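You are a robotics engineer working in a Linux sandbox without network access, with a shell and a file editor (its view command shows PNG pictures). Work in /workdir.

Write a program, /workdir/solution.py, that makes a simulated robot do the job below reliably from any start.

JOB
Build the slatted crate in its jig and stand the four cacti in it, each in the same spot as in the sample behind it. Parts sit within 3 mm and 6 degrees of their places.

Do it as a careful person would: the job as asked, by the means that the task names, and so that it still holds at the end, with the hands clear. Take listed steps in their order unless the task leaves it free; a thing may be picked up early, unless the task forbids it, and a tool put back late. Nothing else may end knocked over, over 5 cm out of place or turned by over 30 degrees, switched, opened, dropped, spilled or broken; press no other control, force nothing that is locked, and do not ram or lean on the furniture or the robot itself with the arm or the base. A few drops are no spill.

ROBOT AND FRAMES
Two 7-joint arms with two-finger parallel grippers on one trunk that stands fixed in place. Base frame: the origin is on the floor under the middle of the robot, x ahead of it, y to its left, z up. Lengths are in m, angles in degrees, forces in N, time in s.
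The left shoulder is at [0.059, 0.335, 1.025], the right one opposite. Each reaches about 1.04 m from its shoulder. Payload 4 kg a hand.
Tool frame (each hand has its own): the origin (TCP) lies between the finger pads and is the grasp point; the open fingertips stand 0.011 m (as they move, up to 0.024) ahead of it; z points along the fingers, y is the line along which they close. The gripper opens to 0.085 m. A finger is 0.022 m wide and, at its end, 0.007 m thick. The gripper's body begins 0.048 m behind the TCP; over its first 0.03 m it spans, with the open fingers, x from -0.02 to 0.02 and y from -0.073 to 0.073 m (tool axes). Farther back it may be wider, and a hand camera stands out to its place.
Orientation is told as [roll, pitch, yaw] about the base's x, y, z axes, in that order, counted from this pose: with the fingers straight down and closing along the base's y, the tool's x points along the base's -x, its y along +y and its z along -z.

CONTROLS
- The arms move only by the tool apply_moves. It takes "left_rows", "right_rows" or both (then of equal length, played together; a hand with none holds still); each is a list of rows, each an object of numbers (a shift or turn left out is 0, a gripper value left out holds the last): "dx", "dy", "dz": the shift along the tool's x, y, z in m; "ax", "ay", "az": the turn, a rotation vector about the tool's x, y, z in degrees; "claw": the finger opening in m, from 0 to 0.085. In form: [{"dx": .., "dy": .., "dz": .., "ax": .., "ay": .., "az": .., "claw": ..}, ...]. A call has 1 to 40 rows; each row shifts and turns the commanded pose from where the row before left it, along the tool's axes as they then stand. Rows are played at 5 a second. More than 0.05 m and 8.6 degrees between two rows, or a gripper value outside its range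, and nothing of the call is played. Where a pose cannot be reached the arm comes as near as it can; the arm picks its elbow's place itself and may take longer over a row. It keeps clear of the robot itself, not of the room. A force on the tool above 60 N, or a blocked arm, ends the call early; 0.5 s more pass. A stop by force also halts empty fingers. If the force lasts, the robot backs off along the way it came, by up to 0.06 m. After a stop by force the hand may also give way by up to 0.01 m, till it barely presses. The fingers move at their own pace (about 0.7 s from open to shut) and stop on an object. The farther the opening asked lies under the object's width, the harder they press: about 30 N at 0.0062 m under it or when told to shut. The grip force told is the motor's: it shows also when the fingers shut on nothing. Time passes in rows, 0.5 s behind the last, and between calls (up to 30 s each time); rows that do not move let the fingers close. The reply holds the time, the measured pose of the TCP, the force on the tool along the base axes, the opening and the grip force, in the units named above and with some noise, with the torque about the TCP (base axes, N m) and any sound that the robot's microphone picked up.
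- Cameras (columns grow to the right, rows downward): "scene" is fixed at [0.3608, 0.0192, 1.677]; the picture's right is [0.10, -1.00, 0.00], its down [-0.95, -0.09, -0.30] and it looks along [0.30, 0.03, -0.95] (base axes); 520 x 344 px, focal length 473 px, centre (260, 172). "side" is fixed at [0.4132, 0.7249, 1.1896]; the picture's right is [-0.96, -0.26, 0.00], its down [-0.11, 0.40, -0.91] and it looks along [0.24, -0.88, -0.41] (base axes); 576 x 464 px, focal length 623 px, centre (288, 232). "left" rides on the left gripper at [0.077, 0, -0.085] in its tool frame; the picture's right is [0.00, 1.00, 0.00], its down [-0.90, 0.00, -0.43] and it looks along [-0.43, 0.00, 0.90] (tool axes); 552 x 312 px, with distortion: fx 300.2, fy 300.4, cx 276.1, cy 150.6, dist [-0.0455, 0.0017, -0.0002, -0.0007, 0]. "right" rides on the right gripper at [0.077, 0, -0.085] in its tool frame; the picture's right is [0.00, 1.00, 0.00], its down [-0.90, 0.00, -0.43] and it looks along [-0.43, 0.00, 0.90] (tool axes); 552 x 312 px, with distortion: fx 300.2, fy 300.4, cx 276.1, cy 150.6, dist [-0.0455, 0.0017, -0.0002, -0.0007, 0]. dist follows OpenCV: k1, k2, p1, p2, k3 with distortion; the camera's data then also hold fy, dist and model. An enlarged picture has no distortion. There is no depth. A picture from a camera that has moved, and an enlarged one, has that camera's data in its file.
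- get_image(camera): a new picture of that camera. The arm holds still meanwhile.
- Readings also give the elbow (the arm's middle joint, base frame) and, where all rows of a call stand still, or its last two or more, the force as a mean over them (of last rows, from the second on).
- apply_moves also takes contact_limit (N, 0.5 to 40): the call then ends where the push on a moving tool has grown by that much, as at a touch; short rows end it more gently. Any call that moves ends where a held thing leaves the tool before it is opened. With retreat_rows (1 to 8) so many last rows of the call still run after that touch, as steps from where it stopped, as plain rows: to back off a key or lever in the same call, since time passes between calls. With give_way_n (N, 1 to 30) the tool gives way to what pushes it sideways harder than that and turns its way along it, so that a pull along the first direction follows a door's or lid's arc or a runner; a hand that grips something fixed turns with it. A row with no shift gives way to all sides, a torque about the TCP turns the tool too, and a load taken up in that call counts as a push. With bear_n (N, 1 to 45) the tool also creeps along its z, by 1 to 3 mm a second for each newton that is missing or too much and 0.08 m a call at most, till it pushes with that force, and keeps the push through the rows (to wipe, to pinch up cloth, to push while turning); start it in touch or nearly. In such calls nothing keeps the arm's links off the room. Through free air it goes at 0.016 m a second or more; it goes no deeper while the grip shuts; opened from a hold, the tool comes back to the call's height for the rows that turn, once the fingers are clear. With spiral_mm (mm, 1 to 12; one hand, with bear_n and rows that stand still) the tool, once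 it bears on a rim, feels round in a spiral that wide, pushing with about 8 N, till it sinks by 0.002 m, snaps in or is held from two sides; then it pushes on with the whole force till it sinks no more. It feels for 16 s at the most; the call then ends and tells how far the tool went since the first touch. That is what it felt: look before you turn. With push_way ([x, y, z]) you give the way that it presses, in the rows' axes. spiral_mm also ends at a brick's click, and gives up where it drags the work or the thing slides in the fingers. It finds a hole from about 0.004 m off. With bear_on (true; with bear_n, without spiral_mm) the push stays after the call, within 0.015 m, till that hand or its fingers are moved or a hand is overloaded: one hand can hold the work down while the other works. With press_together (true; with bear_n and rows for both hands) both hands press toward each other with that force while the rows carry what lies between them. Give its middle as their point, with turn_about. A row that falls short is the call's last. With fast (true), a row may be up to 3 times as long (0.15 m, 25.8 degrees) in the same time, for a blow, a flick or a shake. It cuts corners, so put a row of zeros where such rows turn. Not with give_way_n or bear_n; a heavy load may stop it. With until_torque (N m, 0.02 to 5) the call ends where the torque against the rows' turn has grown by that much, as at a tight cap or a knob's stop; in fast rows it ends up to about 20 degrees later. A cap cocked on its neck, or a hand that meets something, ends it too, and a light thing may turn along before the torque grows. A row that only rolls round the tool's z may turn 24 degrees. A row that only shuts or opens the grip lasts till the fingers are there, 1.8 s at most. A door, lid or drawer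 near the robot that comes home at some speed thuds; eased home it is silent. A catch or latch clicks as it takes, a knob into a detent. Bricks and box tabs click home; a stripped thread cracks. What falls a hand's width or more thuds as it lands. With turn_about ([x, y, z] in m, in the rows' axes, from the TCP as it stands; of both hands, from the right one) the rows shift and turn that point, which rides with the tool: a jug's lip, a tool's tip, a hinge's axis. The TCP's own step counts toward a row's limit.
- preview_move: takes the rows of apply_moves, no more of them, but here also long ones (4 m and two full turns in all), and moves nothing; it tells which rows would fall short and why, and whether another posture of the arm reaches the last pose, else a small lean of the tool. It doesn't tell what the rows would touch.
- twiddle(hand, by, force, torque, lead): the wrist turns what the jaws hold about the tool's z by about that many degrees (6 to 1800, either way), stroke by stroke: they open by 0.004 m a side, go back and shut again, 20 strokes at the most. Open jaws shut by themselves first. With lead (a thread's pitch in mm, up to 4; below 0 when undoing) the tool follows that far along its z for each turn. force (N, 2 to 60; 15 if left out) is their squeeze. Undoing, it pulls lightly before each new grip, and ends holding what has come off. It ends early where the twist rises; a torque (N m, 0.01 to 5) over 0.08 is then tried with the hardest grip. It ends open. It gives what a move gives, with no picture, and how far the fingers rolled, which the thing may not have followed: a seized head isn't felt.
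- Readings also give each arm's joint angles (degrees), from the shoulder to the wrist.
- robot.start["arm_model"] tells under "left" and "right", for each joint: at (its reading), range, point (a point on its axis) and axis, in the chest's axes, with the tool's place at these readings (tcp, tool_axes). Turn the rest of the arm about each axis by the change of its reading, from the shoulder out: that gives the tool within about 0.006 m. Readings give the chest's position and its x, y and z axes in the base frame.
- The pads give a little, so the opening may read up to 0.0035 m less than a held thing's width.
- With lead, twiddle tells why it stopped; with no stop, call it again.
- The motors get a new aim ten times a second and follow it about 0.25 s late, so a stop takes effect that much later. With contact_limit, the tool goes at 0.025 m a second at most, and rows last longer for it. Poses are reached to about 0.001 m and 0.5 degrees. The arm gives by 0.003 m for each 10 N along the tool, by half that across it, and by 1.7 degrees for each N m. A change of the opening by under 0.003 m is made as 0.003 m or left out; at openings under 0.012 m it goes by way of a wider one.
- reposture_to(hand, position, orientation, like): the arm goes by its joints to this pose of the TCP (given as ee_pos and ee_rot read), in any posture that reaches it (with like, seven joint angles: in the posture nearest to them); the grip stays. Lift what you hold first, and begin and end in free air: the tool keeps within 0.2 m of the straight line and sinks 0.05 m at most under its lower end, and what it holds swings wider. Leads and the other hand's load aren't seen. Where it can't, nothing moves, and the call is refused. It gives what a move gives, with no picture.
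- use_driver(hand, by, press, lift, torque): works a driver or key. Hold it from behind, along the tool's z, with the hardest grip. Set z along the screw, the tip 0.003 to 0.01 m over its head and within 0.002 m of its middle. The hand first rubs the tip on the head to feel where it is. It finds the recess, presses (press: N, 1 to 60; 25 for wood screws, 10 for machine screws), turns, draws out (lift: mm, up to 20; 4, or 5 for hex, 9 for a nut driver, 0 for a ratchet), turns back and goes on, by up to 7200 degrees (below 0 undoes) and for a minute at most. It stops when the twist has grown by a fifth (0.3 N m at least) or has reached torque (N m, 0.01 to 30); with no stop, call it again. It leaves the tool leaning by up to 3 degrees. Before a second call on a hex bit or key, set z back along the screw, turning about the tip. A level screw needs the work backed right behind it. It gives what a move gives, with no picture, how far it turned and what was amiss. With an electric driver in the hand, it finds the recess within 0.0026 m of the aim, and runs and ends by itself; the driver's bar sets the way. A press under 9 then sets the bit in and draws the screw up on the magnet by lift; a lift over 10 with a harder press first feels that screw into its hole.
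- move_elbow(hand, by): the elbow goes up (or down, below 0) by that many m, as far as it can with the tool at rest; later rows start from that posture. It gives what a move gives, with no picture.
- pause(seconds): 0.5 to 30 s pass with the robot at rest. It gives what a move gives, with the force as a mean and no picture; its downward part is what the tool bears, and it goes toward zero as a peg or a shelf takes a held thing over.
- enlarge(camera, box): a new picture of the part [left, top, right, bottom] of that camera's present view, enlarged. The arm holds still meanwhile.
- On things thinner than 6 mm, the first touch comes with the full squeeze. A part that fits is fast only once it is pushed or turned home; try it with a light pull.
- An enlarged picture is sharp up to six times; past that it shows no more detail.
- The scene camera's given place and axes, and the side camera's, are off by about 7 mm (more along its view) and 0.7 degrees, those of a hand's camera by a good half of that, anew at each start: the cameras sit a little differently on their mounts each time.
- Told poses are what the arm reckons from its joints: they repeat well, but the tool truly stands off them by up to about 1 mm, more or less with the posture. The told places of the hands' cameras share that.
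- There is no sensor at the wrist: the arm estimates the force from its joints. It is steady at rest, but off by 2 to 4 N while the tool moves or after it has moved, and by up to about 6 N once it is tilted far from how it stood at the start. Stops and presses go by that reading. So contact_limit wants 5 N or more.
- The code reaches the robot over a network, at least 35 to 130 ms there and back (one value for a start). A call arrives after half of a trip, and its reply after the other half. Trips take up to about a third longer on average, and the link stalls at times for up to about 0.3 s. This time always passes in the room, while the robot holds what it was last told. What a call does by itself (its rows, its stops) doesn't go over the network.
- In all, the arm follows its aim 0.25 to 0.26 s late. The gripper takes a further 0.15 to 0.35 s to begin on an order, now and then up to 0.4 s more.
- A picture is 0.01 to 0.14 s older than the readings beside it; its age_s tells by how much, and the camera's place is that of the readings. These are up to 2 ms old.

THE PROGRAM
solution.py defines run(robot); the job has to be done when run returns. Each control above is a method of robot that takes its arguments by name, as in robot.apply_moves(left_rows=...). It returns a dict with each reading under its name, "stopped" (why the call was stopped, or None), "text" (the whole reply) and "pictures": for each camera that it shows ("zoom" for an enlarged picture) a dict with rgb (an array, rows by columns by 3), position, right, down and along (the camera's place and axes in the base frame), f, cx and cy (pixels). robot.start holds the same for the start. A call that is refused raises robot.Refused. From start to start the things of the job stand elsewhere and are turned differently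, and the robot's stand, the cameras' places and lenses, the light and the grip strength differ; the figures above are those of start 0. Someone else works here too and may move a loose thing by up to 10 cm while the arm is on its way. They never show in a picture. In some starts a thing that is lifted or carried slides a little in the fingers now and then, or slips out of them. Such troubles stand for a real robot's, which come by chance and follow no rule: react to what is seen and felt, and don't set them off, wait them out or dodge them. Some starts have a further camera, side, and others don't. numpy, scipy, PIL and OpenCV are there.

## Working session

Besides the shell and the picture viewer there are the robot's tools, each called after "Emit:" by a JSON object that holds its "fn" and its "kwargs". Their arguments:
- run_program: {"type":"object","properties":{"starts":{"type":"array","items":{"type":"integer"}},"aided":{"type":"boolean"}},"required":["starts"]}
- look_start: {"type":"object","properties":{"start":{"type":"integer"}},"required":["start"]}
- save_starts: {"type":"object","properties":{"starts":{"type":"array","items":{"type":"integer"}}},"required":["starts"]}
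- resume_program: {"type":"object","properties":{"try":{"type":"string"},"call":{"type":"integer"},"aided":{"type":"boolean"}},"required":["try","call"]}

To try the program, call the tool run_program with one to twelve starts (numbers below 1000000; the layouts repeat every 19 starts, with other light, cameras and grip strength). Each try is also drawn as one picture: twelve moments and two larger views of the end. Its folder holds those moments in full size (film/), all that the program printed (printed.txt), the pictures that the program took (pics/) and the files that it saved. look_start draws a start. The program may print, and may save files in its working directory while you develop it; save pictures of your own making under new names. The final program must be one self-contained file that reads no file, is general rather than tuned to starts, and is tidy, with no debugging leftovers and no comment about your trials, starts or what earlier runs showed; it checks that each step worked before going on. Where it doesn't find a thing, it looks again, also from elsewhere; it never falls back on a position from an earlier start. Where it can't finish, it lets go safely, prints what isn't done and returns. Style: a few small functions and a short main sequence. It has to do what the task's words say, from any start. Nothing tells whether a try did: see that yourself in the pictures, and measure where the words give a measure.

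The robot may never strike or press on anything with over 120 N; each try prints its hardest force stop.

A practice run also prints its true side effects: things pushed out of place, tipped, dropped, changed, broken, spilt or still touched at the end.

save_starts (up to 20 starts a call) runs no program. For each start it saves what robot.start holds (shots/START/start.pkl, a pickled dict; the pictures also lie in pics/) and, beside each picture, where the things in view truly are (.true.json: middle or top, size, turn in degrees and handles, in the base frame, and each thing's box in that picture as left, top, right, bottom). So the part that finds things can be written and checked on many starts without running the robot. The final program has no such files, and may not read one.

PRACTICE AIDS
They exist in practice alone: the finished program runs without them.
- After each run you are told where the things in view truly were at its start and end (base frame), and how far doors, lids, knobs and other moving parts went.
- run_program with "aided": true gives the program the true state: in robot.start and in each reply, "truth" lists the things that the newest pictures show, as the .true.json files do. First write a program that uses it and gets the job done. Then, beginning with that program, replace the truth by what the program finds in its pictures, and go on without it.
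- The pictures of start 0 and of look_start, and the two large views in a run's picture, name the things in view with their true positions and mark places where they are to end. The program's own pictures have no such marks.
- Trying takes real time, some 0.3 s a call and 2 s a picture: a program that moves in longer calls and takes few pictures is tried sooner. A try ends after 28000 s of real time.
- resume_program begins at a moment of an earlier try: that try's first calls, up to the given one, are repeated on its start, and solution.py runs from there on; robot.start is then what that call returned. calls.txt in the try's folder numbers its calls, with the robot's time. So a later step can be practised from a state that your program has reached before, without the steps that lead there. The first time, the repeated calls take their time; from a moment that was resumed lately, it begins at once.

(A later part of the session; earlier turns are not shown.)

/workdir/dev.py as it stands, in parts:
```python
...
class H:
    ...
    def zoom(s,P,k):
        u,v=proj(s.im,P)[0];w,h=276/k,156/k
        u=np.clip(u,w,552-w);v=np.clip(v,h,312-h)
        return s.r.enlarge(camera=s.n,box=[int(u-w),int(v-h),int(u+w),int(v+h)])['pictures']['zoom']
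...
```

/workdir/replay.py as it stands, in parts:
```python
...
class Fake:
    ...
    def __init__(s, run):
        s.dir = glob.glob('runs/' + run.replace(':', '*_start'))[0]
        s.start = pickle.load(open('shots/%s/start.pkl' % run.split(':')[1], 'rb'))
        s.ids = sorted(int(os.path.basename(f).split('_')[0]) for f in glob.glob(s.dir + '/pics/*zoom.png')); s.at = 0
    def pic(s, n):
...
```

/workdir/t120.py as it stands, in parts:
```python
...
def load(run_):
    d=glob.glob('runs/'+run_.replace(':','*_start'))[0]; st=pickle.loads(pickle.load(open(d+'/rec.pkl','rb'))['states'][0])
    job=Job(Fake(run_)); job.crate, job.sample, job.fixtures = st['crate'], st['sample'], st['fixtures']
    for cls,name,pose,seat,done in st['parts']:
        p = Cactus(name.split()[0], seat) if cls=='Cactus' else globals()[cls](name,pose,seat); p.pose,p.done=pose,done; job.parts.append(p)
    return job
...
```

Emit:
{"fn": "run_program", "kwargs": {"starts": [247,248,249,250,251]}}

```text
start 247: the program ran to its end; ended at 1350 s after 794 calls; force stops 0; side effects: none; picture: runs/080_start247/film.png
truly, at the start (base frame, m): slatted crate side middle [0.726, -0.185, 0.769], turned -90.0 degrees; slatted crate side middle [0.774, -0.185, 0.769], turned -90.0 degrees; eared end slat middle [0.626, 0.231, 0.744], turned -90.0 degrees; eared end slat middle [0.626, 0.195, 0.744], turned -90.0 degrees; eared end slat middle [0.626, 0.159, 0.744], turned -90.0 degrees; eared end slat middle [0.74, 0.231, 0.744], turned -90.0 degrees; eared end slat middle [0.74, 0.195, 0.744], turned -90.0 degrees; eared end slat middle [0.74, 0.159, 0.744], turned -90.0 degrees; big potted barrel cactus middle [0.558, -0.084, 0.76], turned -106.0 degrees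; big potted cluster cactus middle [0.678, -0.165, 0.77], turned 129.0 degrees; big potted saguaro cactus middle [0.88, -0.152, 0.777], turned -108.0 degrees; big potted column cactus middle [0.685, -0.226, 0.772], turned 46.0 degrees; dresser shelf middle [0.601, 0.385, 0.748], turned -90.0 degrees; crate floor middle [0.678, 0.01, 0.742], turned -90.0 degrees; dresser cornice middle [0.537, 0.4, 0.739], turned -90.0 degrees; dresser shelf middle [0.659, 0.385, 0.748], turned -90.0 degrees
truly, at the end (base frame, m): slatted crate side middle [0.635, 0.009, 0.773], turned 90.0 degrees; slatted crate side middle [0.723, 0.009, 0.773], turned -90.0 degrees; eared end slat middle [0.679, -0.049, 0.795], turned -90.0 degrees; eared end slat middle [0.679, -0.049, 0.776], turned -90.0 degrees; eared end slat middle [0.679, -0.049, 0.757], turned -90.0 degrees; eared end slat middle [0.679, 0.067, 0.795], turned -90.0 degrees; eared end slat middle [0.679, 0.067, 0.776], turned -90.0 degrees; eared end slat middle [0.679, 0.068, 0.757], turned -90.0 degrees; big potted barrel cactus middle [0.66, 0.031, 0.769], turned -102.0 degrees; big potted cluster cactus middle [0.662, -0.014, 0.779], turned 142.0 degrees; big potted saguaro cactus middle [0.697, 0.032, 0.786], turned 153.0 degrees; big potted column cactus middle [0.696, -0.013, 0.781], turned 66.0 degrees; dresser cornice middle [0.537, 0.4, 0.739], turned -90.0 degrees; dresser shelf middle [0.601, 0.385, 0.748], turned -90.0 degrees; dresser shelf middle [0.659, 0.385, 0.748], turned -90.0 degrees; plate rack middle [0.74, 0.385, 0.787], turned -90.0 degrees

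start 248: the program ran to its end; ended at 1667 s after 1011 calls; force stops 0; side effects: none; picture: runs/080_start248/film.png
truly, at the start (base frame, m): slatted crate side middle [0.726, -0.285, 0.769], turned -90.0 degrees; slatted crate side middle [0.774, -0.285, 0.769], turned -90.0 degrees; eared end slat middle [0.626, 0.131, 0.744], turned -90.0 degrees; eared end slat middle [0.626, 0.095, 0.744], turned -90.0 degrees; eared end slat middle [0.626, 0.059, 0.744], turned -90.0 degrees; eared end slat middle [0.74, 0.131, 0.744], turned -90.0 degrees; eared end slat middle [0.74, 0.095, 0.744], turned -90.0 degrees; eared end slat middle [0.74, 0.059, 0.744], turned -90.0 degrees; big potted barrel cactus middle [0.543, -0.144, 0.76], turned -61.0 degrees; big potted cluster cactus middle [0.539, -0.093, 0.77], turned -15.0 degrees; big potted saguaro cactus middle [0.892, -0.32, 0.777], turned -150.0 degrees; big potted column cactus middle [0.525, -0.022, 0.772], turned 58.0 degrees; dresser cornice middle [0.537, 0.3, 0.739], turned -90.0 degrees; dresser shelf middle [0.601, 0.285, 0.748], turned -90.0 degrees; dresser shelf middle [0.659, 0.285, 0.748], turned -90.0 degrees; plate rack middle [0.74, 0.285, 0.787], turned -90.0 degrees
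truly, at the end (base frame, m): slatted crate side middle [0.635, -0.09, 0.773], turned 90.0 degrees; slatted crate side middle [0.723, -0.09, 0.773], turned -90.0 degrees; eared end slat middle [0.679, -0.148, 0.795], turned -90.0 degrees; eared end slat middle [0.678, -0.148, 0.776], turned -90.0 degrees; eared end slat middle [0.679, -0.148, 0.757], turned -90.0 degrees; eared end slat middle [0.679, -0.032, 0.795], turned -90.0 degrees; eared end slat middle [0.679, -0.032, 0.776], turned -90.0 degrees; eared end slat middle [0.679, -0.032, 0.757], turned -90.0 degrees; big potted barrel cactus middle [0.662, -0.067, 0.769], turned -71.0 degrees; big potted cluster cactus middle [0.661, -0.112, 0.779], turned -4.0 degrees; big potted saguaro cactus middle [0.697, -0.068, 0.786], turned 152.0 degrees; big potted column cactus middle [0.697, -0.112, 0.781], turned 51.0 degrees; dresser cornice middle [0.537, 0.3, 0.739], turned -90.0 degrees; dresser shelf middle [0.601, 0.285, 0.748], turned -90.0 degrees; dresser base middle [0.668, 0.475, 0.765], turned -90.0 degrees; dresser shelf middle [0.659, 0.285, 0.748], turned -90.0 degrees
end slat: it slipped out of the fingers
end slat: it is not where it was seen
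end slat: it had to be pushed clear
end slat: it had to be pushed clear

start 249: the program ran to its end; ended at 1337 s after 812 calls; force stops 0; side effects: none; picture: runs/080_start249/film.png
truly, at the start (base frame, m): slatted crate side middle [0.726, -0.185, 0.769], turned -90.0 degrees; slatted crate side middle [0.774, -0.185, 0.769], turned -90.0 degrees; eared end slat middle [0.626, 0.231, 0.744], turned -90.0 degrees; eared end slat middle [0.626, 0.195, 0.744], turned -90.0 degrees; eared end slat middle [0.626, 0.159, 0.744], turned -90.0 degrees; eared end slat middle [0.74, 0.231, 0.744], turned -90.0 degrees; eared end slat middle [0.74, 0.195, 0.744], turned -90.0 degrees; eared end slat middle [0.74, 0.159, 0.744], turned -90.0 degrees; big potted barrel cactus middle [0.522, -0.072, 0.76], turned -165.0 degrees; big potted cluster cactus middle [0.744, 0.125, 0.77], turned -147.0 degrees; big potted saguaro cactus middle [0.869, -0.12, 0.777], turned -65.0 degrees; big potted column cactus middle [0.623, -0.227, 0.772], turned 62.0 degrees; dresser shelf middle [0.601, 0.385, 0.748], turned -90.0 degrees; dresser cornice middle [0.537, 0.4, 0.739], turned -90.0 degrees; dresser shelf middle [0.659, 0.385, 0.748], turned -90.0 degrees; plate rack middle [0.74, 0.385, 0.787], turned -90.0 degrees
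truly, at the end (base frame, m): slatted crate side middle [0.634, 0.009, 0.773], turned 90.0 degrees; slatted crate side middle [0.723, 0.009, 0.773], turned -90.0 degrees; eared end slat middle [0.678, -0.049, 0.795], turned -90.0 degrees; eared end slat middle [0.678, -0.049, 0.776], turned -90.0 degrees; eared end slat middle [0.678, -0.049, 0.757], turned -90.0 degrees; eared end slat middle [0.678, 0.067, 0.795], turned -90.0 degrees; eared end slat middle [0.678, 0.067, 0.776], turned -90.0 degrees; eared end slat middle [0.678, 0.067, 0.757], turned -90.0 degrees; big potted barrel cactus middle [0.662, 0.032, 0.769], turned 176.0 degrees; big potted cluster cactus middle [0.661, -0.014, 0.779], turned -88.0 degrees; big potted saguaro cactus middle [0.695, 0.031, 0.786], turned -33.0 degrees; big potted column cactus middle [0.696, -0.015, 0.781], turned 43.0 degrees; dresser cornice middle [0.537, 0.4, 0.739], turned -90.0 degrees; dresser shelf middle [0.601, 0.385, 0.748], turned -90.0 degrees; dresser shelf middle [0.659, 0.385, 0.748], turned -90.0 degrees; plate rack middle [0.74, 0.385, 0.787], turned -90.0 degrees

start 250: the program ran to its end; ended at 1243 s after 745 calls; force stops 0; side effects: none; picture: runs/080_start250/film.png
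truly, at the start (base frame, m): slatted crate side middle [0.726, -0.135, 0.769], turned -90.0 degrees; slatted crate side middle [0.774, -0.135, 0.769], turned -90.0 degrees; eared end slat middle [0.626, 0.281, 0.744], turned -90.0 degrees; eared end slat middle [0.626, 0.245, 0.744], turned -90.0 degrees; eared end slat middle [0.626, 0.209, 0.744], turned -90.0 degrees; eared end slat middle [0.74, 0.281, 0.744], turned -90.0 degrees; eared end slat middle [0.74, 0.245, 0.744], turned -90.0 degrees; eared end slat middle [0.74, 0.209, 0.744], turned -90.0 degrees; big potted barrel cactus middle [0.529, -0.147, 0.76], turned -141.0 degrees; big potted cluster cactus middle [0.644, -0.049, 0.77], turned -152.0 degrees; big potted saguaro cactus middle [0.528, 0.031, 0.777], turned -56.0 degrees; big potted column cactus middle [0.521, 0.161, 0.772], turned -138.0 degrees; dresser cornice middle [0.537, 0.45, 0.739], turned -90.0 degrees; dresser shelf middle [0.601, 0.435, 0.748], turned -90.0 degrees; dresser shelf middle [0.659, 0.435, 0.748], turned -90.0 degrees; crate floor middle [0.678, 0.06, 0.742], turned -90.0 degrees
truly, at the end (base frame, m): slatted crate side middle [0.635, 0.06, 0.773], turned 90.0 degrees; slatted crate side middle [0.723, 0.06, 0.773], turned -90.0 degrees; eared end slat middle [0.679, 0.002, 0.795], turned -90.0 degrees; eared end slat middle [0.679, 0.002, 0.776], turned -90.0 degrees; eared end slat middle [0.679, 0.002, 0.757], turned -90.0 degrees; eared end slat middle [0.679, 0.118, 0.795], turned -90.0 degrees; eared end slat middle [0.679, 0.118, 0.776], turned -90.0 degrees; eared end slat middle [0.679, 0.118, 0.757], turned -90.0 degrees; big potted barrel cactus middle [0.661, 0.083, 0.769], turned -112.0 degrees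; big potted cluster cactus middle [0.661, 0.038, 0.779], turned -88.0 degrees; big potted saguaro cactus middle [0.695, 0.083, 0.786], turned -30.0 degrees; big potted column cactus middle [0.697, 0.038, 0.781], turned -115.0 degrees; dresser cornice middle [0.537, 0.45, 0.739], turned -90.0 degrees; dresser shelf middle [0.601, 0.435, 0.748], turned -90.0 degrees; dresser shelf middle [0.659, 0.435, 0.748], turned -90.0 degrees; plate rack middle [0.74, 0.435, 0.787], turned -90.0 degrees

start 251: the program ran to its end; ended at 1297 s after 784 calls; force stops 0; side effects: none; picture: runs/080_start251/film.png
truly, at the start (base frame, m): slatted crate side middle [0.726, -0.235, 0.769], turned -90.0 degrees; slatted crate side middle [0.774, -0.235, 0.769], turned -90.0 degrees; eared end slat middle [0.626, 0.181, 0.744], turned -90.0 degrees; eared end slat middle [0.626, 0.145, 0.744], turned -90.0 degrees; eared end slat middle [0.626, 0.109, 0.744], turned -90.0 degrees; eared end slat middle [0.74, 0.181, 0.744], turned -90.0 degrees; eared end slat middle [0.74, 0.145, 0.744], turned -90.0 degrees; eared end slat middle [0.74, 0.109, 0.744], turned -90.0 degrees; big potted barrel cactus middle [0.639, -0.251, 0.76], turned -42.0 degrees; big potted cluster cactus middle [0.559, -0.261, 0.77], turned 113.0 degrees; big potted saguaro cactus middle [0.588, -0.169, 0.777], turned -29.0 degrees; big potted column cactus middle [0.914, -0.162, 0.772], turned -148.0 degrees; dresser shelf middle [0.601, 0.335, 0.748], turned -90.0 degrees; dresser cornice middle [0.537, 0.35, 0.739], turned -90.0 degrees; dresser shelf middle [0.659, 0.335, 0.748], turned -90.0 degrees; crate floor middle [0.678, -0.04, 0.742], turned -90.0 degrees
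truly, at the end (base frame, m): slatted crate side middle [0.634, -0.041, 0.773], turned 90.0 degrees; slatted crate side middle [0.723, -0.041, 0.773], turned -90.0 degrees; eared end slat middle [0.678, -0.099, 0.795], turned -90.0 degrees; eared end slat middle [0.679, -0.099, 0.776], turned -90.0 degrees; eared end slat middle [0.678, -0.099, 0.757], turned -90.0 degrees; eared end slat middle [0.679, 0.017, 0.795], turned -90.0 degrees; eared end slat middle [0.679, 0.017, 0.776], turned -90.0 degrees; eared end slat middle [0.679, 0.017, 0.757], turned -90.0 degrees; big potted barrel cactus middle [0.661, -0.018, 0.769], turned -75.0 degrees; big potted cluster cactus middle [0.661, -0.065, 0.779], turned 120.0 degrees; big potted saguaro cactus middle [0.696, -0.019, 0.786], turned -3.0 degrees; big potted column cactus middle [0.695, -0.063, 0.781], turned -175.0 degrees; dresser cornice middle [0.537, 0.35, 0.739], turned -90.0 degrees; dresser shelf middle [0.601, 0.335, 0.748], turned -90.0 degrees; dresser shelf middle [0.659, 0.335, 0.748], turned -90.0 degrees; dresser base middle [0.668, 0.525, 0.765], turned -90.0 degrees
end slat: it slipped out of the fingers
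```

Emit:
{"fn": "run_program", "kwargs": {"starts": [252,253,254,255,256]}}

```text
start 252: the program ran to its end; ended at 1362 s after 804 calls; force stops 0; side effects: none; picture: runs/081_start252/film.png
truly, at the start (base frame, m): slatted crate side middle [0.727, -0.135, 0.769], turned -90.0 degrees; slatted crate side middle [0.775, -0.135, 0.769], turned -90.0 degrees; eared end slat middle [0.626, 0.281, 0.744], turned -90.0 degrees; eared end slat middle [0.626, 0.245, 0.744], turned -90.0 degrees; eared end slat middle [0.626, 0.209, 0.744], turned -90.0 degrees; eared end slat middle [0.74, 0.281, 0.744], turned -90.0 degrees; eared end slat middle [0.74, 0.245, 0.744], turned -90.0 degrees; eared end slat middle [0.74, 0.209, 0.744], turned -90.0 degrees; big potted barrel cactus middle [0.599, -0.036, 0.76], turned -99.0 degrees; big potted cluster cactus middle [0.542, -0.222, 0.77], turned -105.0 degrees; big potted saguaro cactus middle [0.536, -0.162, 0.777], turned -160.0 degrees; big potted column cactus middle [0.611, 0.174, 0.772], turned 138.0 degrees; dresser shelf middle [0.601, 0.435, 0.748], turned -90.0 degrees; dresser cornice middle [0.537, 0.45, 0.739], turned -90.0 degrees; crate floor middle [0.678, 0.06, 0.742], turned -90.0 degrees; dresser shelf middle [0.659, 0.435, 0.748], turned -90.0 degrees
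truly, at the end (base frame, m): slatted crate side middle [0.635, 0.061, 0.773], turned 90.0 degrees; slatted crate side middle [0.723, 0.061, 0.773], turned -90.0 degrees; eared end slat middle [0.679, 0.003, 0.795], turned -90.0 degrees; eared end slat middle [0.679, 0.003, 0.776], turned -90.0 degrees; eared end slat middle [0.679, 0.003, 0.757], turned -90.0 degrees; eared end slat middle [0.678, 0.119, 0.795], turned -90.0 degrees; eared end slat middle [0.678, 0.118, 0.776], turned -90.0 degrees; eared end slat middle [0.679, 0.118, 0.757], turned -90.0 degrees; big potted barrel cactus middle [0.662, 0.084, 0.769], turned -113.0 degrees; big potted cluster cactus middle [0.661, 0.037, 0.779], turned -56.0 degrees; big potted saguaro cactus middle [0.697, 0.082, 0.786], turned -179.0 degrees; big potted column cactus middle [0.696, 0.038, 0.781], turned 114.0 degrees; dresser cornice middle [0.537, 0.45, 0.739], turned -90.0 degrees; dresser shelf middle [0.601, 0.435, 0.748], turned -90.0 degrees; dresser shelf middle [0.659, 0.435, 0.748], turned -90.0 degrees; plate rack middle [0.74, 0.435, 0.787], turned -90.0 degrees

start 253: the program ran to its end; ended at 1297 s after 771 calls; force stops 0; side effects: none; picture: runs/081_start253/film.png
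truly, at the start (base frame, m): slatted crate side middle [0.727, -0.235, 0.769], turned -90.0 degrees; slatted crate side middle [0.775, -0.235, 0.769], turned -90.0 degrees; eared end slat middle [0.626, 0.181, 0.744], turned -90.0 degrees; eared end slat middle [0.626, 0.145, 0.744], turned -90.0 degrees; eared end slat middle [0.626, 0.109, 0.744], turned -90.0 degrees; eared end slat middle [0.74, 0.181, 0.744], turned -90.0 degrees; eared end slat middle [0.74, 0.145, 0.744], turned -90.0 degrees; eared end slat middle [0.74, 0.109, 0.744], turned -90.0 degrees; big potted barrel cactus middle [0.761, -0.087, 0.76], turned -64.0 degrees; big potted cluster cactus middle [0.625, -0.249, 0.77], turned 29.0 degrees; big potted saguaro cactus middle [0.507, -0.221, 0.777], turned 47.0 degrees; big potted column cactus middle [0.567, -0.017, 0.772], turned -119.0 degrees; crate floor middle [0.678, -0.04, 0.742], turned -90.0 degrees; dresser cornice middle [0.537, 0.35, 0.739], turned -90.0 degrees; dresser shelf middle [0.601, 0.335, 0.748], turned -90.0 degrees; dresser shelf middle [0.659, 0.335, 0.748], turned -90.0 degrees
truly, at the end (base frame, m): slatted crate side middle [0.634, -0.04, 0.773], turned 89.0 degrees; slatted crate side middle [0.722, -0.04, 0.773], turned -90.0 degrees; eared end slat middle [0.679, -0.098, 0.795], turned -90.0 degrees; eared end slat middle [0.679, -0.098, 0.776], turned -90.0 degrees; eared end slat middle [0.679, -0.098, 0.757], turned -90.0 degrees; eared end slat middle [0.679, 0.018, 0.795], turned -90.0 degrees; eared end slat middle [0.679, 0.018, 0.776], turned -90.0 degrees; eared end slat middle [0.679, 0.018, 0.757], turned -90.0 degrees; big potted barrel cactus middle [0.661, -0.016, 0.769], turned -57.0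 degrees; big potted cluster cactus middle [0.661, -0.062, 0.779], turned 0.0 degrees; big potted saguaro cactus middle [0.695, -0.016, 0.786], turned 31.0 degrees; big potted column cactus middle [0.696, -0.064, 0.781], turned -125.0 degrees; dresser cornice middle [0.537, 0.35, 0.739], turned -90.0 degrees; dresser shelf middle [0.601, 0.335, 0.748], turned -90.0 degrees; dresser shelf middle [0.659, 0.335, 0.748], turned -90.0 degrees; dresser base middle [0.668, 0.525, 0.765], turned -90.0 degrees

start 254: the program ran to its end; ended at 1275 s after 788 calls; force stops 0; side effects: none; picture: runs/081_start254/film.png
truly, at the start (base frame, m): slatted crate side middle [0.726, -0.235, 0.769], turned -90.0 degrees; slatted crate side middle [0.774, -0.235, 0.769], turned -90.0 degrees; eared end slat middle [0.626, 0.181, 0.744], turned -90.0 degrees; eared end slat middle [0.626, 0.145, 0.744], turned -90.0 degrees; eared end slat middle [0.626, 0.109, 0.744], turned -90.0 degrees; eared end slat middle [0.74, 0.181, 0.744], turned -90.0 degrees; eared end slat middle [0.74, 0.145, 0.744], turned -90.0 degrees; eared end slat middle [0.74, 0.109, 0.744], turned -90.0 degrees; big potted barrel cactus middle [0.529, -0.092, 0.76], turned 3.0 degrees; big potted cluster cactus middle [0.653, -0.175, 0.77], turned -149.0 degrees; big potted saguaro cactus middle [0.519, -0.031, 0.777], turned -167.0 degrees; big potted column cactus middle [0.566, 0.031, 0.772], turned -39.0 degrees; dresser cornice middle [0.537, 0.35, 0.739], turned -90.0 degrees; dresser shelf middle [0.601, 0.335, 0.748], turned -90.0 degrees; dresser shelf middle [0.659, 0.335, 0.748], turned -90.0 degrees; crate floor middle [0.678, -0.04, 0.742], turned -90.0 degrees
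truly, at the end (base frame, m): slatted crate side middle [0.635, -0.04, 0.773], turned 90.0 degrees; slatted crate side middle [0.723, -0.041, 0.773], turned -90.0 degrees; eared end slat middle [0.679, -0.099, 0.795], turned -90.0 degrees; eared end slat middle [0.679, -0.098, 0.776], turned -90.0 degrees; eared end slat middle [0.679, -0.098, 0.757], turned -90.0 degrees; eared end slat middle [0.679, 0.017, 0.795], turned -90.0 degrees; eared end slat middle [0.679, 0.017, 0.776], turned -90.0 degrees; eared end slat middle [0.679, 0.017, 0.757], turned -90.0 degrees; big potted barrel cactus middle [0.662, -0.018, 0.769], turned 3.0 degrees; big potted cluster cactus middle [0.661, -0.064, 0.779], turned 177.0 degrees; big potted saguaro cactus middle [0.696, -0.018, 0.786], turned -178.0 degrees; big potted column cactus middle [0.696, -0.065, 0.781], turned -28.0 degrees; dresser cornice middle [0.537, 0.35, 0.739], turned -90.0 degrees; dresser shelf middle [0.601, 0.335, 0.748], turned -90.0 degrees; dresser shelf middle [0.659, 0.335, 0.748], turned -90.0 degrees; dresser base middle [0.668, 0.525, 0.765], turned -90.0 degrees

start 255: the program ran to its end; ended at 1350 s after 806 calls; force stops 0; side effects: none; picture: runs/081_start255/film.png
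truly, at the start (base frame, m): slatted crate side middle [0.726, -0.185, 0.769], turned -90.0 degrees; slatted crate side middle [0.774, -0.185, 0.769], turned -90.0 degrees; eared end slat middle [0.626, 0.231, 0.744], turned -90.0 degrees; eared end slat middle [0.626, 0.195, 0.744], turned -90.0 degrees; eared end slat middle [0.626, 0.159, 0.744], turned -90.0 degrees; eared end slat middle [0.74, 0.231, 0.744], turned -90.0 degrees; eared end slat middle [0.74, 0.195, 0.744], turned -90.0 degrees; eared end slat middle [0.74, 0.159, 0.744], turned -90.0 degrees; big potted barrel cactus middle [0.635, -0.131, 0.76], turned -179.0 degrees; big potted cluster cactus middle [0.617, 0.126, 0.77], turned -68.0 degrees; big potted saguaro cactus middle [0.533, 0.009, 0.777], turned 163.0 degrees; big potted column cactus middle [0.572, -0.192, 0.772], turned 77.0 degrees; crate floor middle [0.678, 0.01, 0.742], turned -90.0 degrees; dresser cornice middle [0.537, 0.4, 0.739], turned -90.0 degrees; dresser shelf middle [0.601, 0.385, 0.748], turned -90.0 degrees; dresser shelf middle [0.659, 0.385, 0.748], turned -90.0 degrees
truly, at the end (base frame, m): slatted crate side middle [0.635, 0.01, 0.773], turned 90.0 degrees; slatted crate side middle [0.723, 0.009, 0.773], turned -90.0 degrees; eared end slat middle [0.679, -0.049, 0.795], turned -90.0 degrees; eared end slat middle [0.679, -0.049, 0.776], turned -91.0 degrees; eared end slat middle [0.679, -0.049, 0.757], turned -90.0 degrees; eared end slat middle [0.678, 0.068, 0.795], turned -90.0 degrees; eared end slat middle [0.679, 0.067, 0.776], turned -90.0 degrees; eared end slat middle [0.679, 0.067, 0.757], turned -90.0 degrees; big potted barrel cactus middle [0.662, 0.032, 0.769], turned -175.0 degrees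; big potted cluster cactus middle [0.662, -0.013, 0.779], turned -97.0 degrees; big potted saguaro cactus middle [0.697, 0.034, 0.786], turned 150.0 degrees; big potted column cactus middle [0.696, -0.013, 0.781], turned 90.0 degrees; dresser cornice middle [0.537, 0.4, 0.739], turned -90.0 degrees; dresser shelf middle [0.601, 0.385, 0.748], turned -90.0 degrees; dresser shelf middle [0.659, 0.385, 0.748], turned -90.0 degrees; plate rack middle [0.74, 0.385, 0.787], turned -90.0 degrees
end slat: it slipped out of the fingers

start 256: the program ran to its end; ended at 1254 s after 735 calls; force stops 0; side effects: none; picture: runs/081_start256/film.png
truly, at the start (base frame, m): slatted crate side middle [0.726, -0.235, 0.769], turned -90.0 degrees; slatted crate side middle [0.774, -0.235, 0.769], turned -90.0 degrees; eared end slat middle [0.626, 0.181, 0.744], turned -90.0 degrees; eared end slat middle [0.626, 0.145, 0.744], turned -90.0 degrees; eared end slat middle [0.626, 0.109, 0.744], turned -90.0 degrees; eared end slat middle [0.74, 0.181, 0.744], turned -90.0 degrees; eared end slat middle [0.74, 0.145, 0.744], turned -90.0 degrees; eared end slat middle [0.74, 0.109, 0.744], turned -90.0 degrees; big potted barrel cactus middle [0.584, -0.305, 0.76], turned -123.0 degrees; big potted cluster cactus middle [0.571, -0.186, 0.77], turned -105.0 degrees; big potted saguaro cactus middle [0.814, -0.275, 0.777], turned -178.0 degrees; big potted column cactus middle [0.547, 0.017, 0.772], turned -18.0 degrees; dresser cornice middle [0.537, 0.35, 0.739], turned -90.0 degrees; dresser shelf middle [0.601, 0.335, 0.748], turned -90.0 degrees; dresser shelf middle [0.659, 0.335, 0.748], turned -90.0 degrees; crate floor middle [0.678, -0.04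, 0.742], turned -90.0 degrees
truly, at the end (base frame, m): slatted crate side middle [0.635, -0.041, 0.773], turned 90.0 degrees; slatted crate side middle [0.723, -0.041, 0.773], turned -90.0 degrees; eared end slat middle [0.678, -0.099, 0.795], turned -90.0 degrees; eared end slat middle [0.678, -0.099, 0.776], turned -90.0 degrees; eared end slat middle [0.679, -0.099, 0.757], turned -90.0 degrees; eared end slat middle [0.679, 0.017, 0.795], turned -90.0 degrees; eared end slat middle [0.679, 0.017, 0.776], turned -90.0 degrees; eared end slat middle [0.678, 0.017, 0.757], turned -90.0 degrees; big potted barrel cactus middle [0.66, -0.018, 0.769], turned -139.0 degrees; big potted cluster cactus middle [0.662, -0.064, 0.779], turned -120.0 degrees; big potted saguaro cactus middle [0.697, -0.017, 0.786], turned 147.0 degrees; big potted column cactus middle [0.695, -0.063, 0.781], turned -34.0 degrees; dresser cornice middle [0.537, 0.35, 0.739], turned -90.0 degrees; dresser shelf middle [0.601, 0.335, 0.748], turned -90.0 degrees; dresser shelf middle [0.659, 0.335, 0.748], turned -90.0 degrees; dresser base middle [0.668, 0.525, 0.765], turned -90.0 degrees
```

View /workdir/runs/080_start248/film.png

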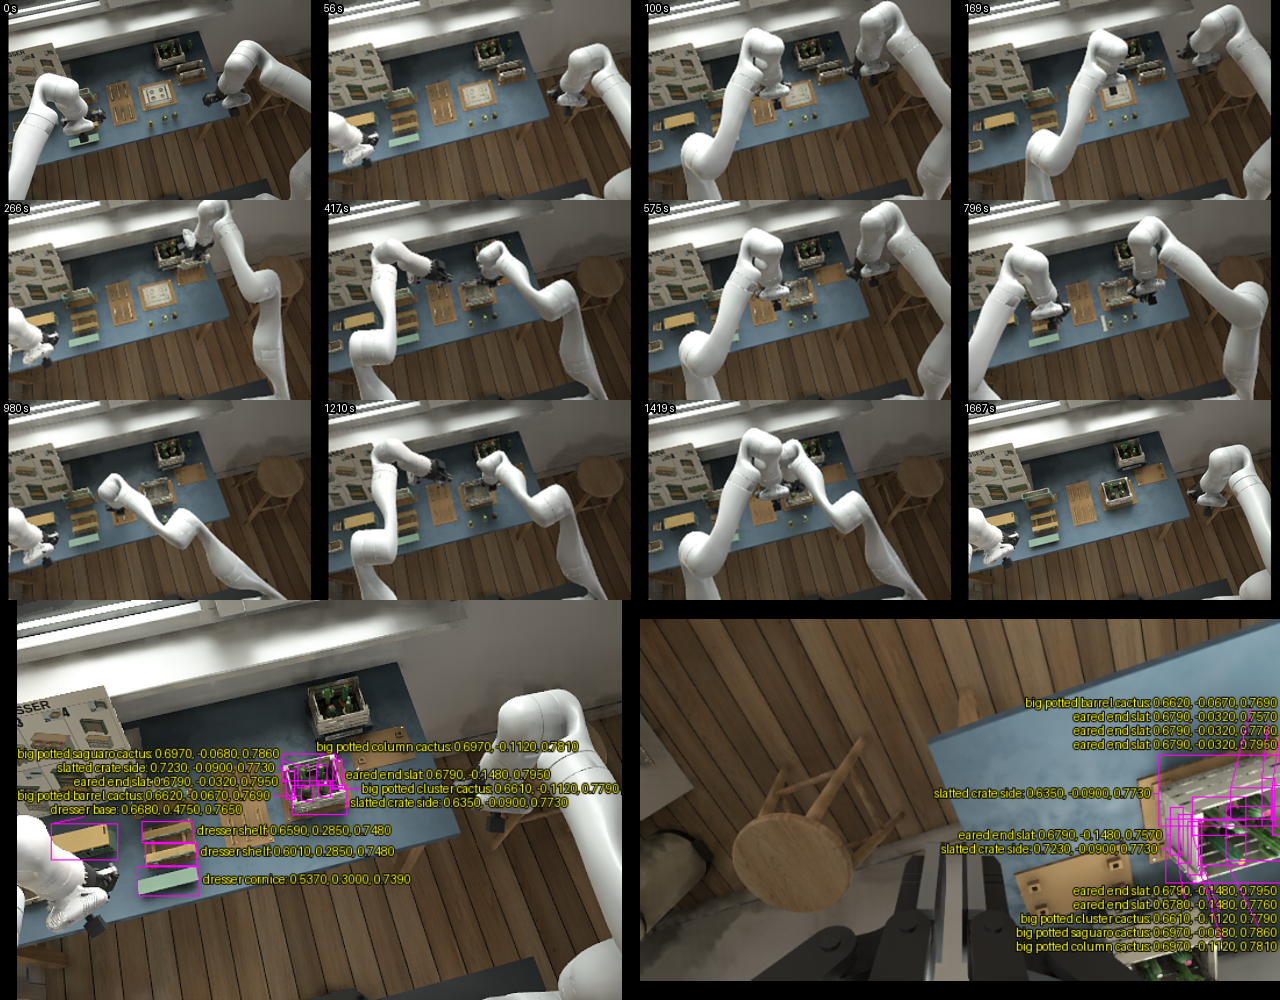

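```bash
cd /workdir && cmp solution.py runs/081_start256/solution.py && cmp solution.py runs/080_start247/solution.py && echo same; awk 'length>120' solution.py | wc -l; grep -n "open(\|pickle\|LOG\|truth\|import " solution.py; grep -n "#" solution.py | cut -c1-130 | head -40; python3 - <<'E'
import glob,os,json,cv2,numpy as np
rows=[]
def crop(f,pt,half):
    j=json.load(open(f[:-4]+'.json')); im=cv2.imread(f); d=np.array(pt)-j['position']; z=d@j['along']
    u,v=j['cx']+j['f']*(d@j['right'])/z, j['cy']+j['f']*(d@j['down'])/z; s=j['f']*half/z
    M=np.array([[125/s,0,125-125*u/s],[0,125/s,125-125*v/s]]); return cv2.warpAffine(im,M,(250,250),flags=cv2.INTER_CUBIC)
y0={0:10,1:-90,2:10,3:60,4:-40,5:60,6:-40,7:-40,8:10,9:-40,18:10}
done=[];samp=[]
for d in sorted(glob.glob('runs/08[01]_start*')):
    n=int(d[-3:]); fs=sorted(glob.glob(d+'/pics/*zoom.png'),key=lambda f:int(os.path.basename(f).split('_')[0]))
    a=crop(fs[-1],(0.678,y0[n%19]/1000,0.79),0.095)
    far=[f for f in fs[:32] if json.load(open(f[:-4]+'.json'))['f']>600 and json.load(open(f[:-4]+'.json'))['along'][0]>0.45]
    b=cv2.imread(far[1] if len(far)>1 else fs[0]); h,w=b.shape[:2]; b=cv2.resize(b[:,(w-h)//2:(w+h)//2],(250,250))
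    cv2.putText(a,str(n),(4,18),0,.6,(0,255,255),2); cv2.putText(b,'sample',(4,18),0,.6,(0,255,255),2); done.append(a); samp.append(b)
cv2.imwrite('v/final10.png',np.vstack([np.hstack(samp[:5]),np.hstack(done[:5]),np.hstack(samp[5:]),np.hstack(done[5:])]))
E
```

```text
same
0
7:import contextlib
8:import copy
9:import itertools
10:import warnings
11:from collections import namedtuple
13:import cv2
14:import numpy as np
15:from numpy.linalg import inv, norm
16:from scipy.ndimage import map_coordinates
17:from scipy.optimize import least_squares
18:from scipy.spatial.transform import Rotation
36:# ---------------------------------------------------------------- geometry
122:# ---------------------------------------------------------------- the kit
127:# The crate's frame lies in the middle of its floor, level with the tops of the two battens.
135:# A side's frame lies over the middle of its top slat, level with the post tops; y points outward.
144:# An end slat's frame lies in its middle, with x along it.
156:# Where the parts stand in their racks, whose frames lie on the table under their middles.
160:# The parts as boxes (low corner, high corner).
170:# The tops of the jig with the floor in it, and of the racks.
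178:# ---------------------------------------------------------------- hands and cameras
183:USUAL = np.array([-30.0, 15.0, -32.0, 92.0, 8.0, 75.0, 156.0])  # joint angles with the elbow up and a little outward
408:        # Rows start from the pose last aimed at. The arm's own play is only partly chased, a push not at all.
492:# ---------------------------------------------------------------- fitting models to pictures
493:# A model is a function of a view and a pose. It gives pairs of an image and of edge pieces
494:# (in the thing's own frame) at which that image falls by about 1 toward the outside.
613:# ---------------------------------------------------------------- the cacti
629:# A cactus's frame lies under the middle of its pot. Each kind has its green stems, its flower, the
630:# colours of pot and flower, and the width, heights and directions at which the plant can be held.
686:# ---------------------------------------------------------------- the parts
702:# A grip is the hand's pose in the part's frame, the openings to hold, take and let go, a cost,
703:# and whether it is one for a fallen part, where the fingertips may land on what the part lies on.
785:                overhang = 7 * np.sign(pitch) * (width > 70)  # a slat's end is narrower than a leaning finger
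830:    tolerance = (12, 3, 3)  # lengthwise the grooves set its place, and hide its ends
862:# ---------------------------------------------------------------- surveying the table
864:# A pattern lists a colour, its weight, and the points over a thing's foot that show it.
1062:# ---------------------------------------------------------------- planning
1202:# ---------------------------------------------------------------- the work
```

View /workdir/v/final10.png

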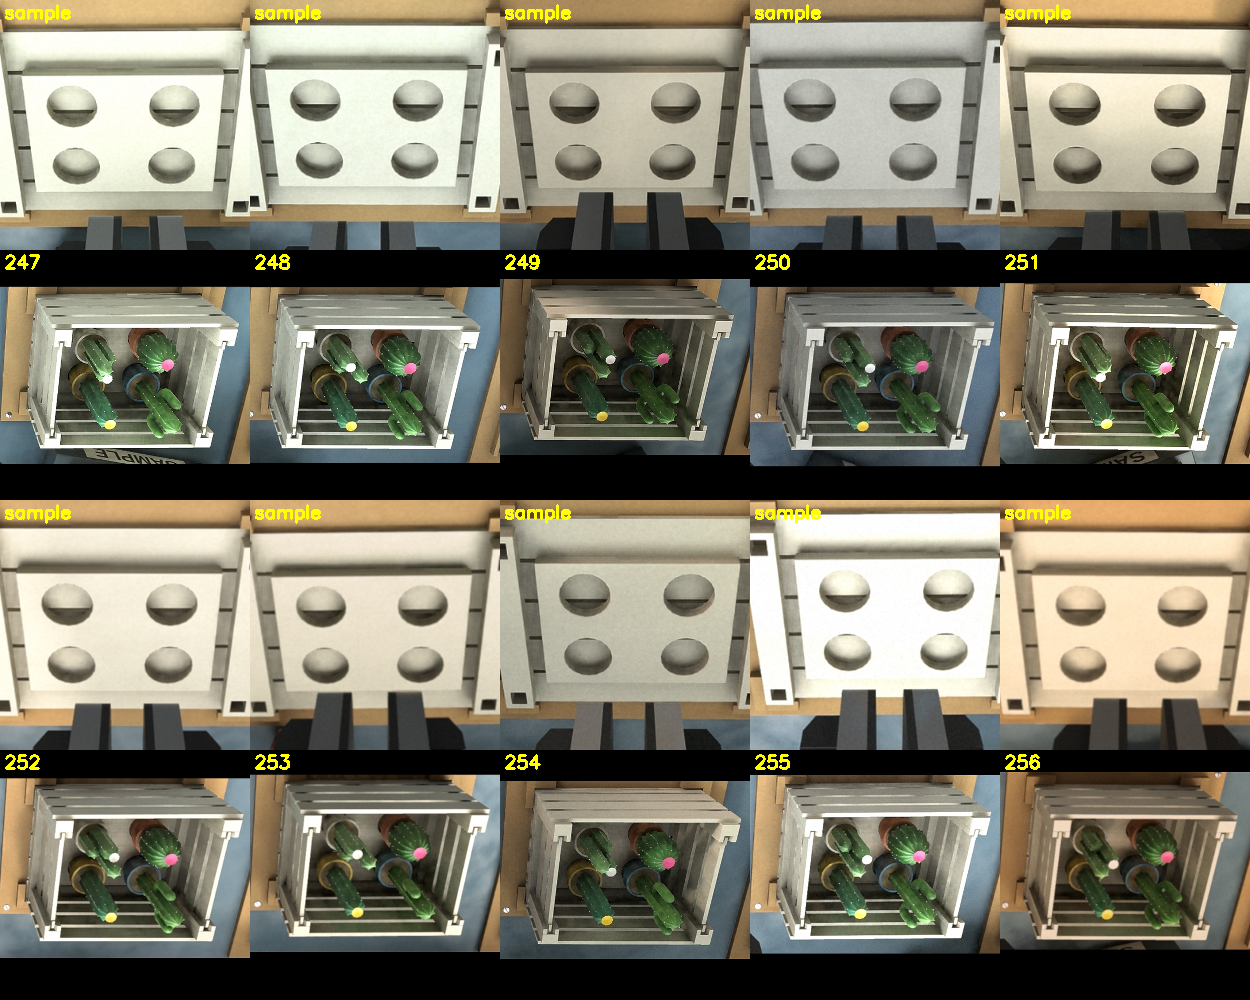

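```bash
cd /workdir && python3 - <<'E'
import glob,os,json,cv2,numpy as np
out=[]
for d in sorted(glob.glob('runs/08[01]_start*')):
    fs=sorted(glob.glob(d+'/pics/*zoom.png'),key=lambda f:int(os.path.basename(f).split('_')[0])); pick=None
    for f in fs[:34]:
        j=json.load(open(f[:-4]+'.json')); p,a=np.array(j['position']),np.array(j['along'])
        ray=a+np.array(j['right'])*(276-j['cx'])/j['f']+np.array(j['down'])*(156-j['cy'])/j['f']; hit=p+ray*(0.8-p[2])/ray[2]
        if j['f']>500 and hit[0]>0.8: pick=f; break
    im=cv2.imread(pick); h,w=im.shape[:2]; im=cv2.resize(im[:,max((w-h*5//4)//2,0):(w+h*5//4)//2],(312,250))
    im=(255*(im/255.)**0.75).astype('u1'); cv2.putText(im,d[-3:],(4,18),0,.6,(0,255,255),2); out.append(im)
out+=[out[0]*0]*2
cv2.imwrite('v/samples10.png',np.vstack([np.hstack(out[i:i+4]) for i in (0,4,8)]))
E
```

```text
(no output)
```

View /workdir/v/samples10.png

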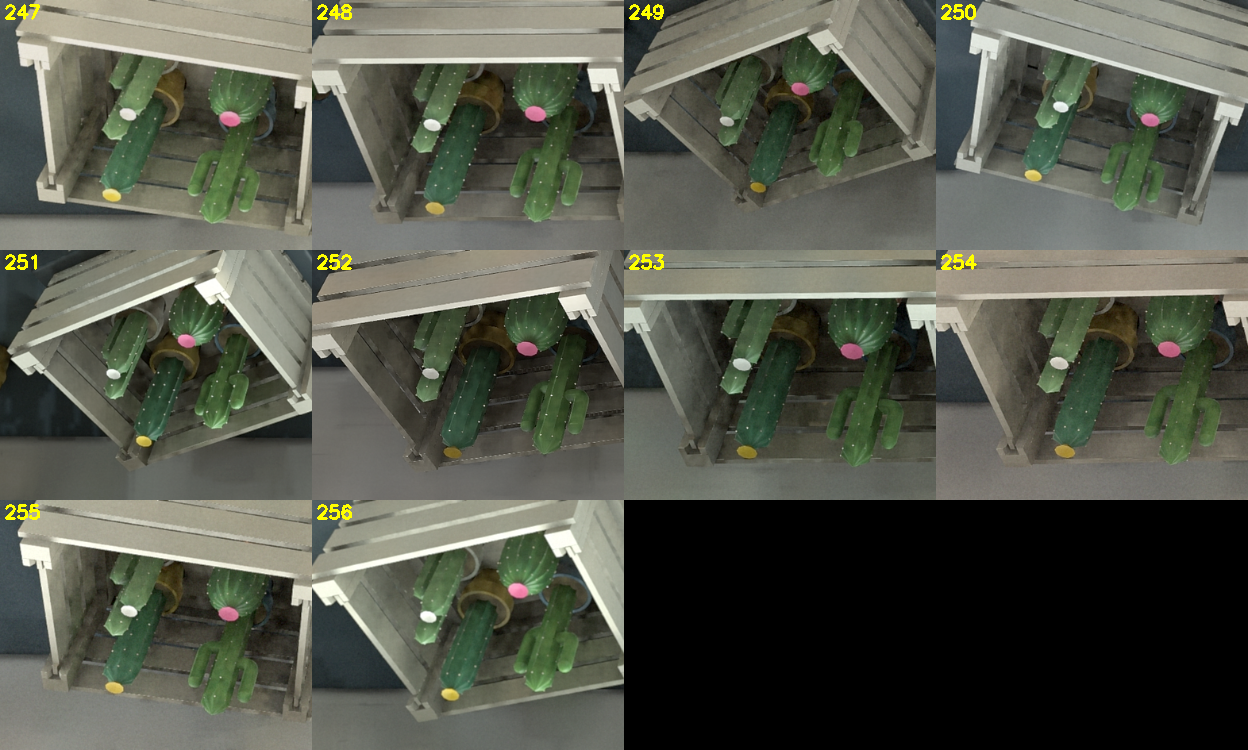

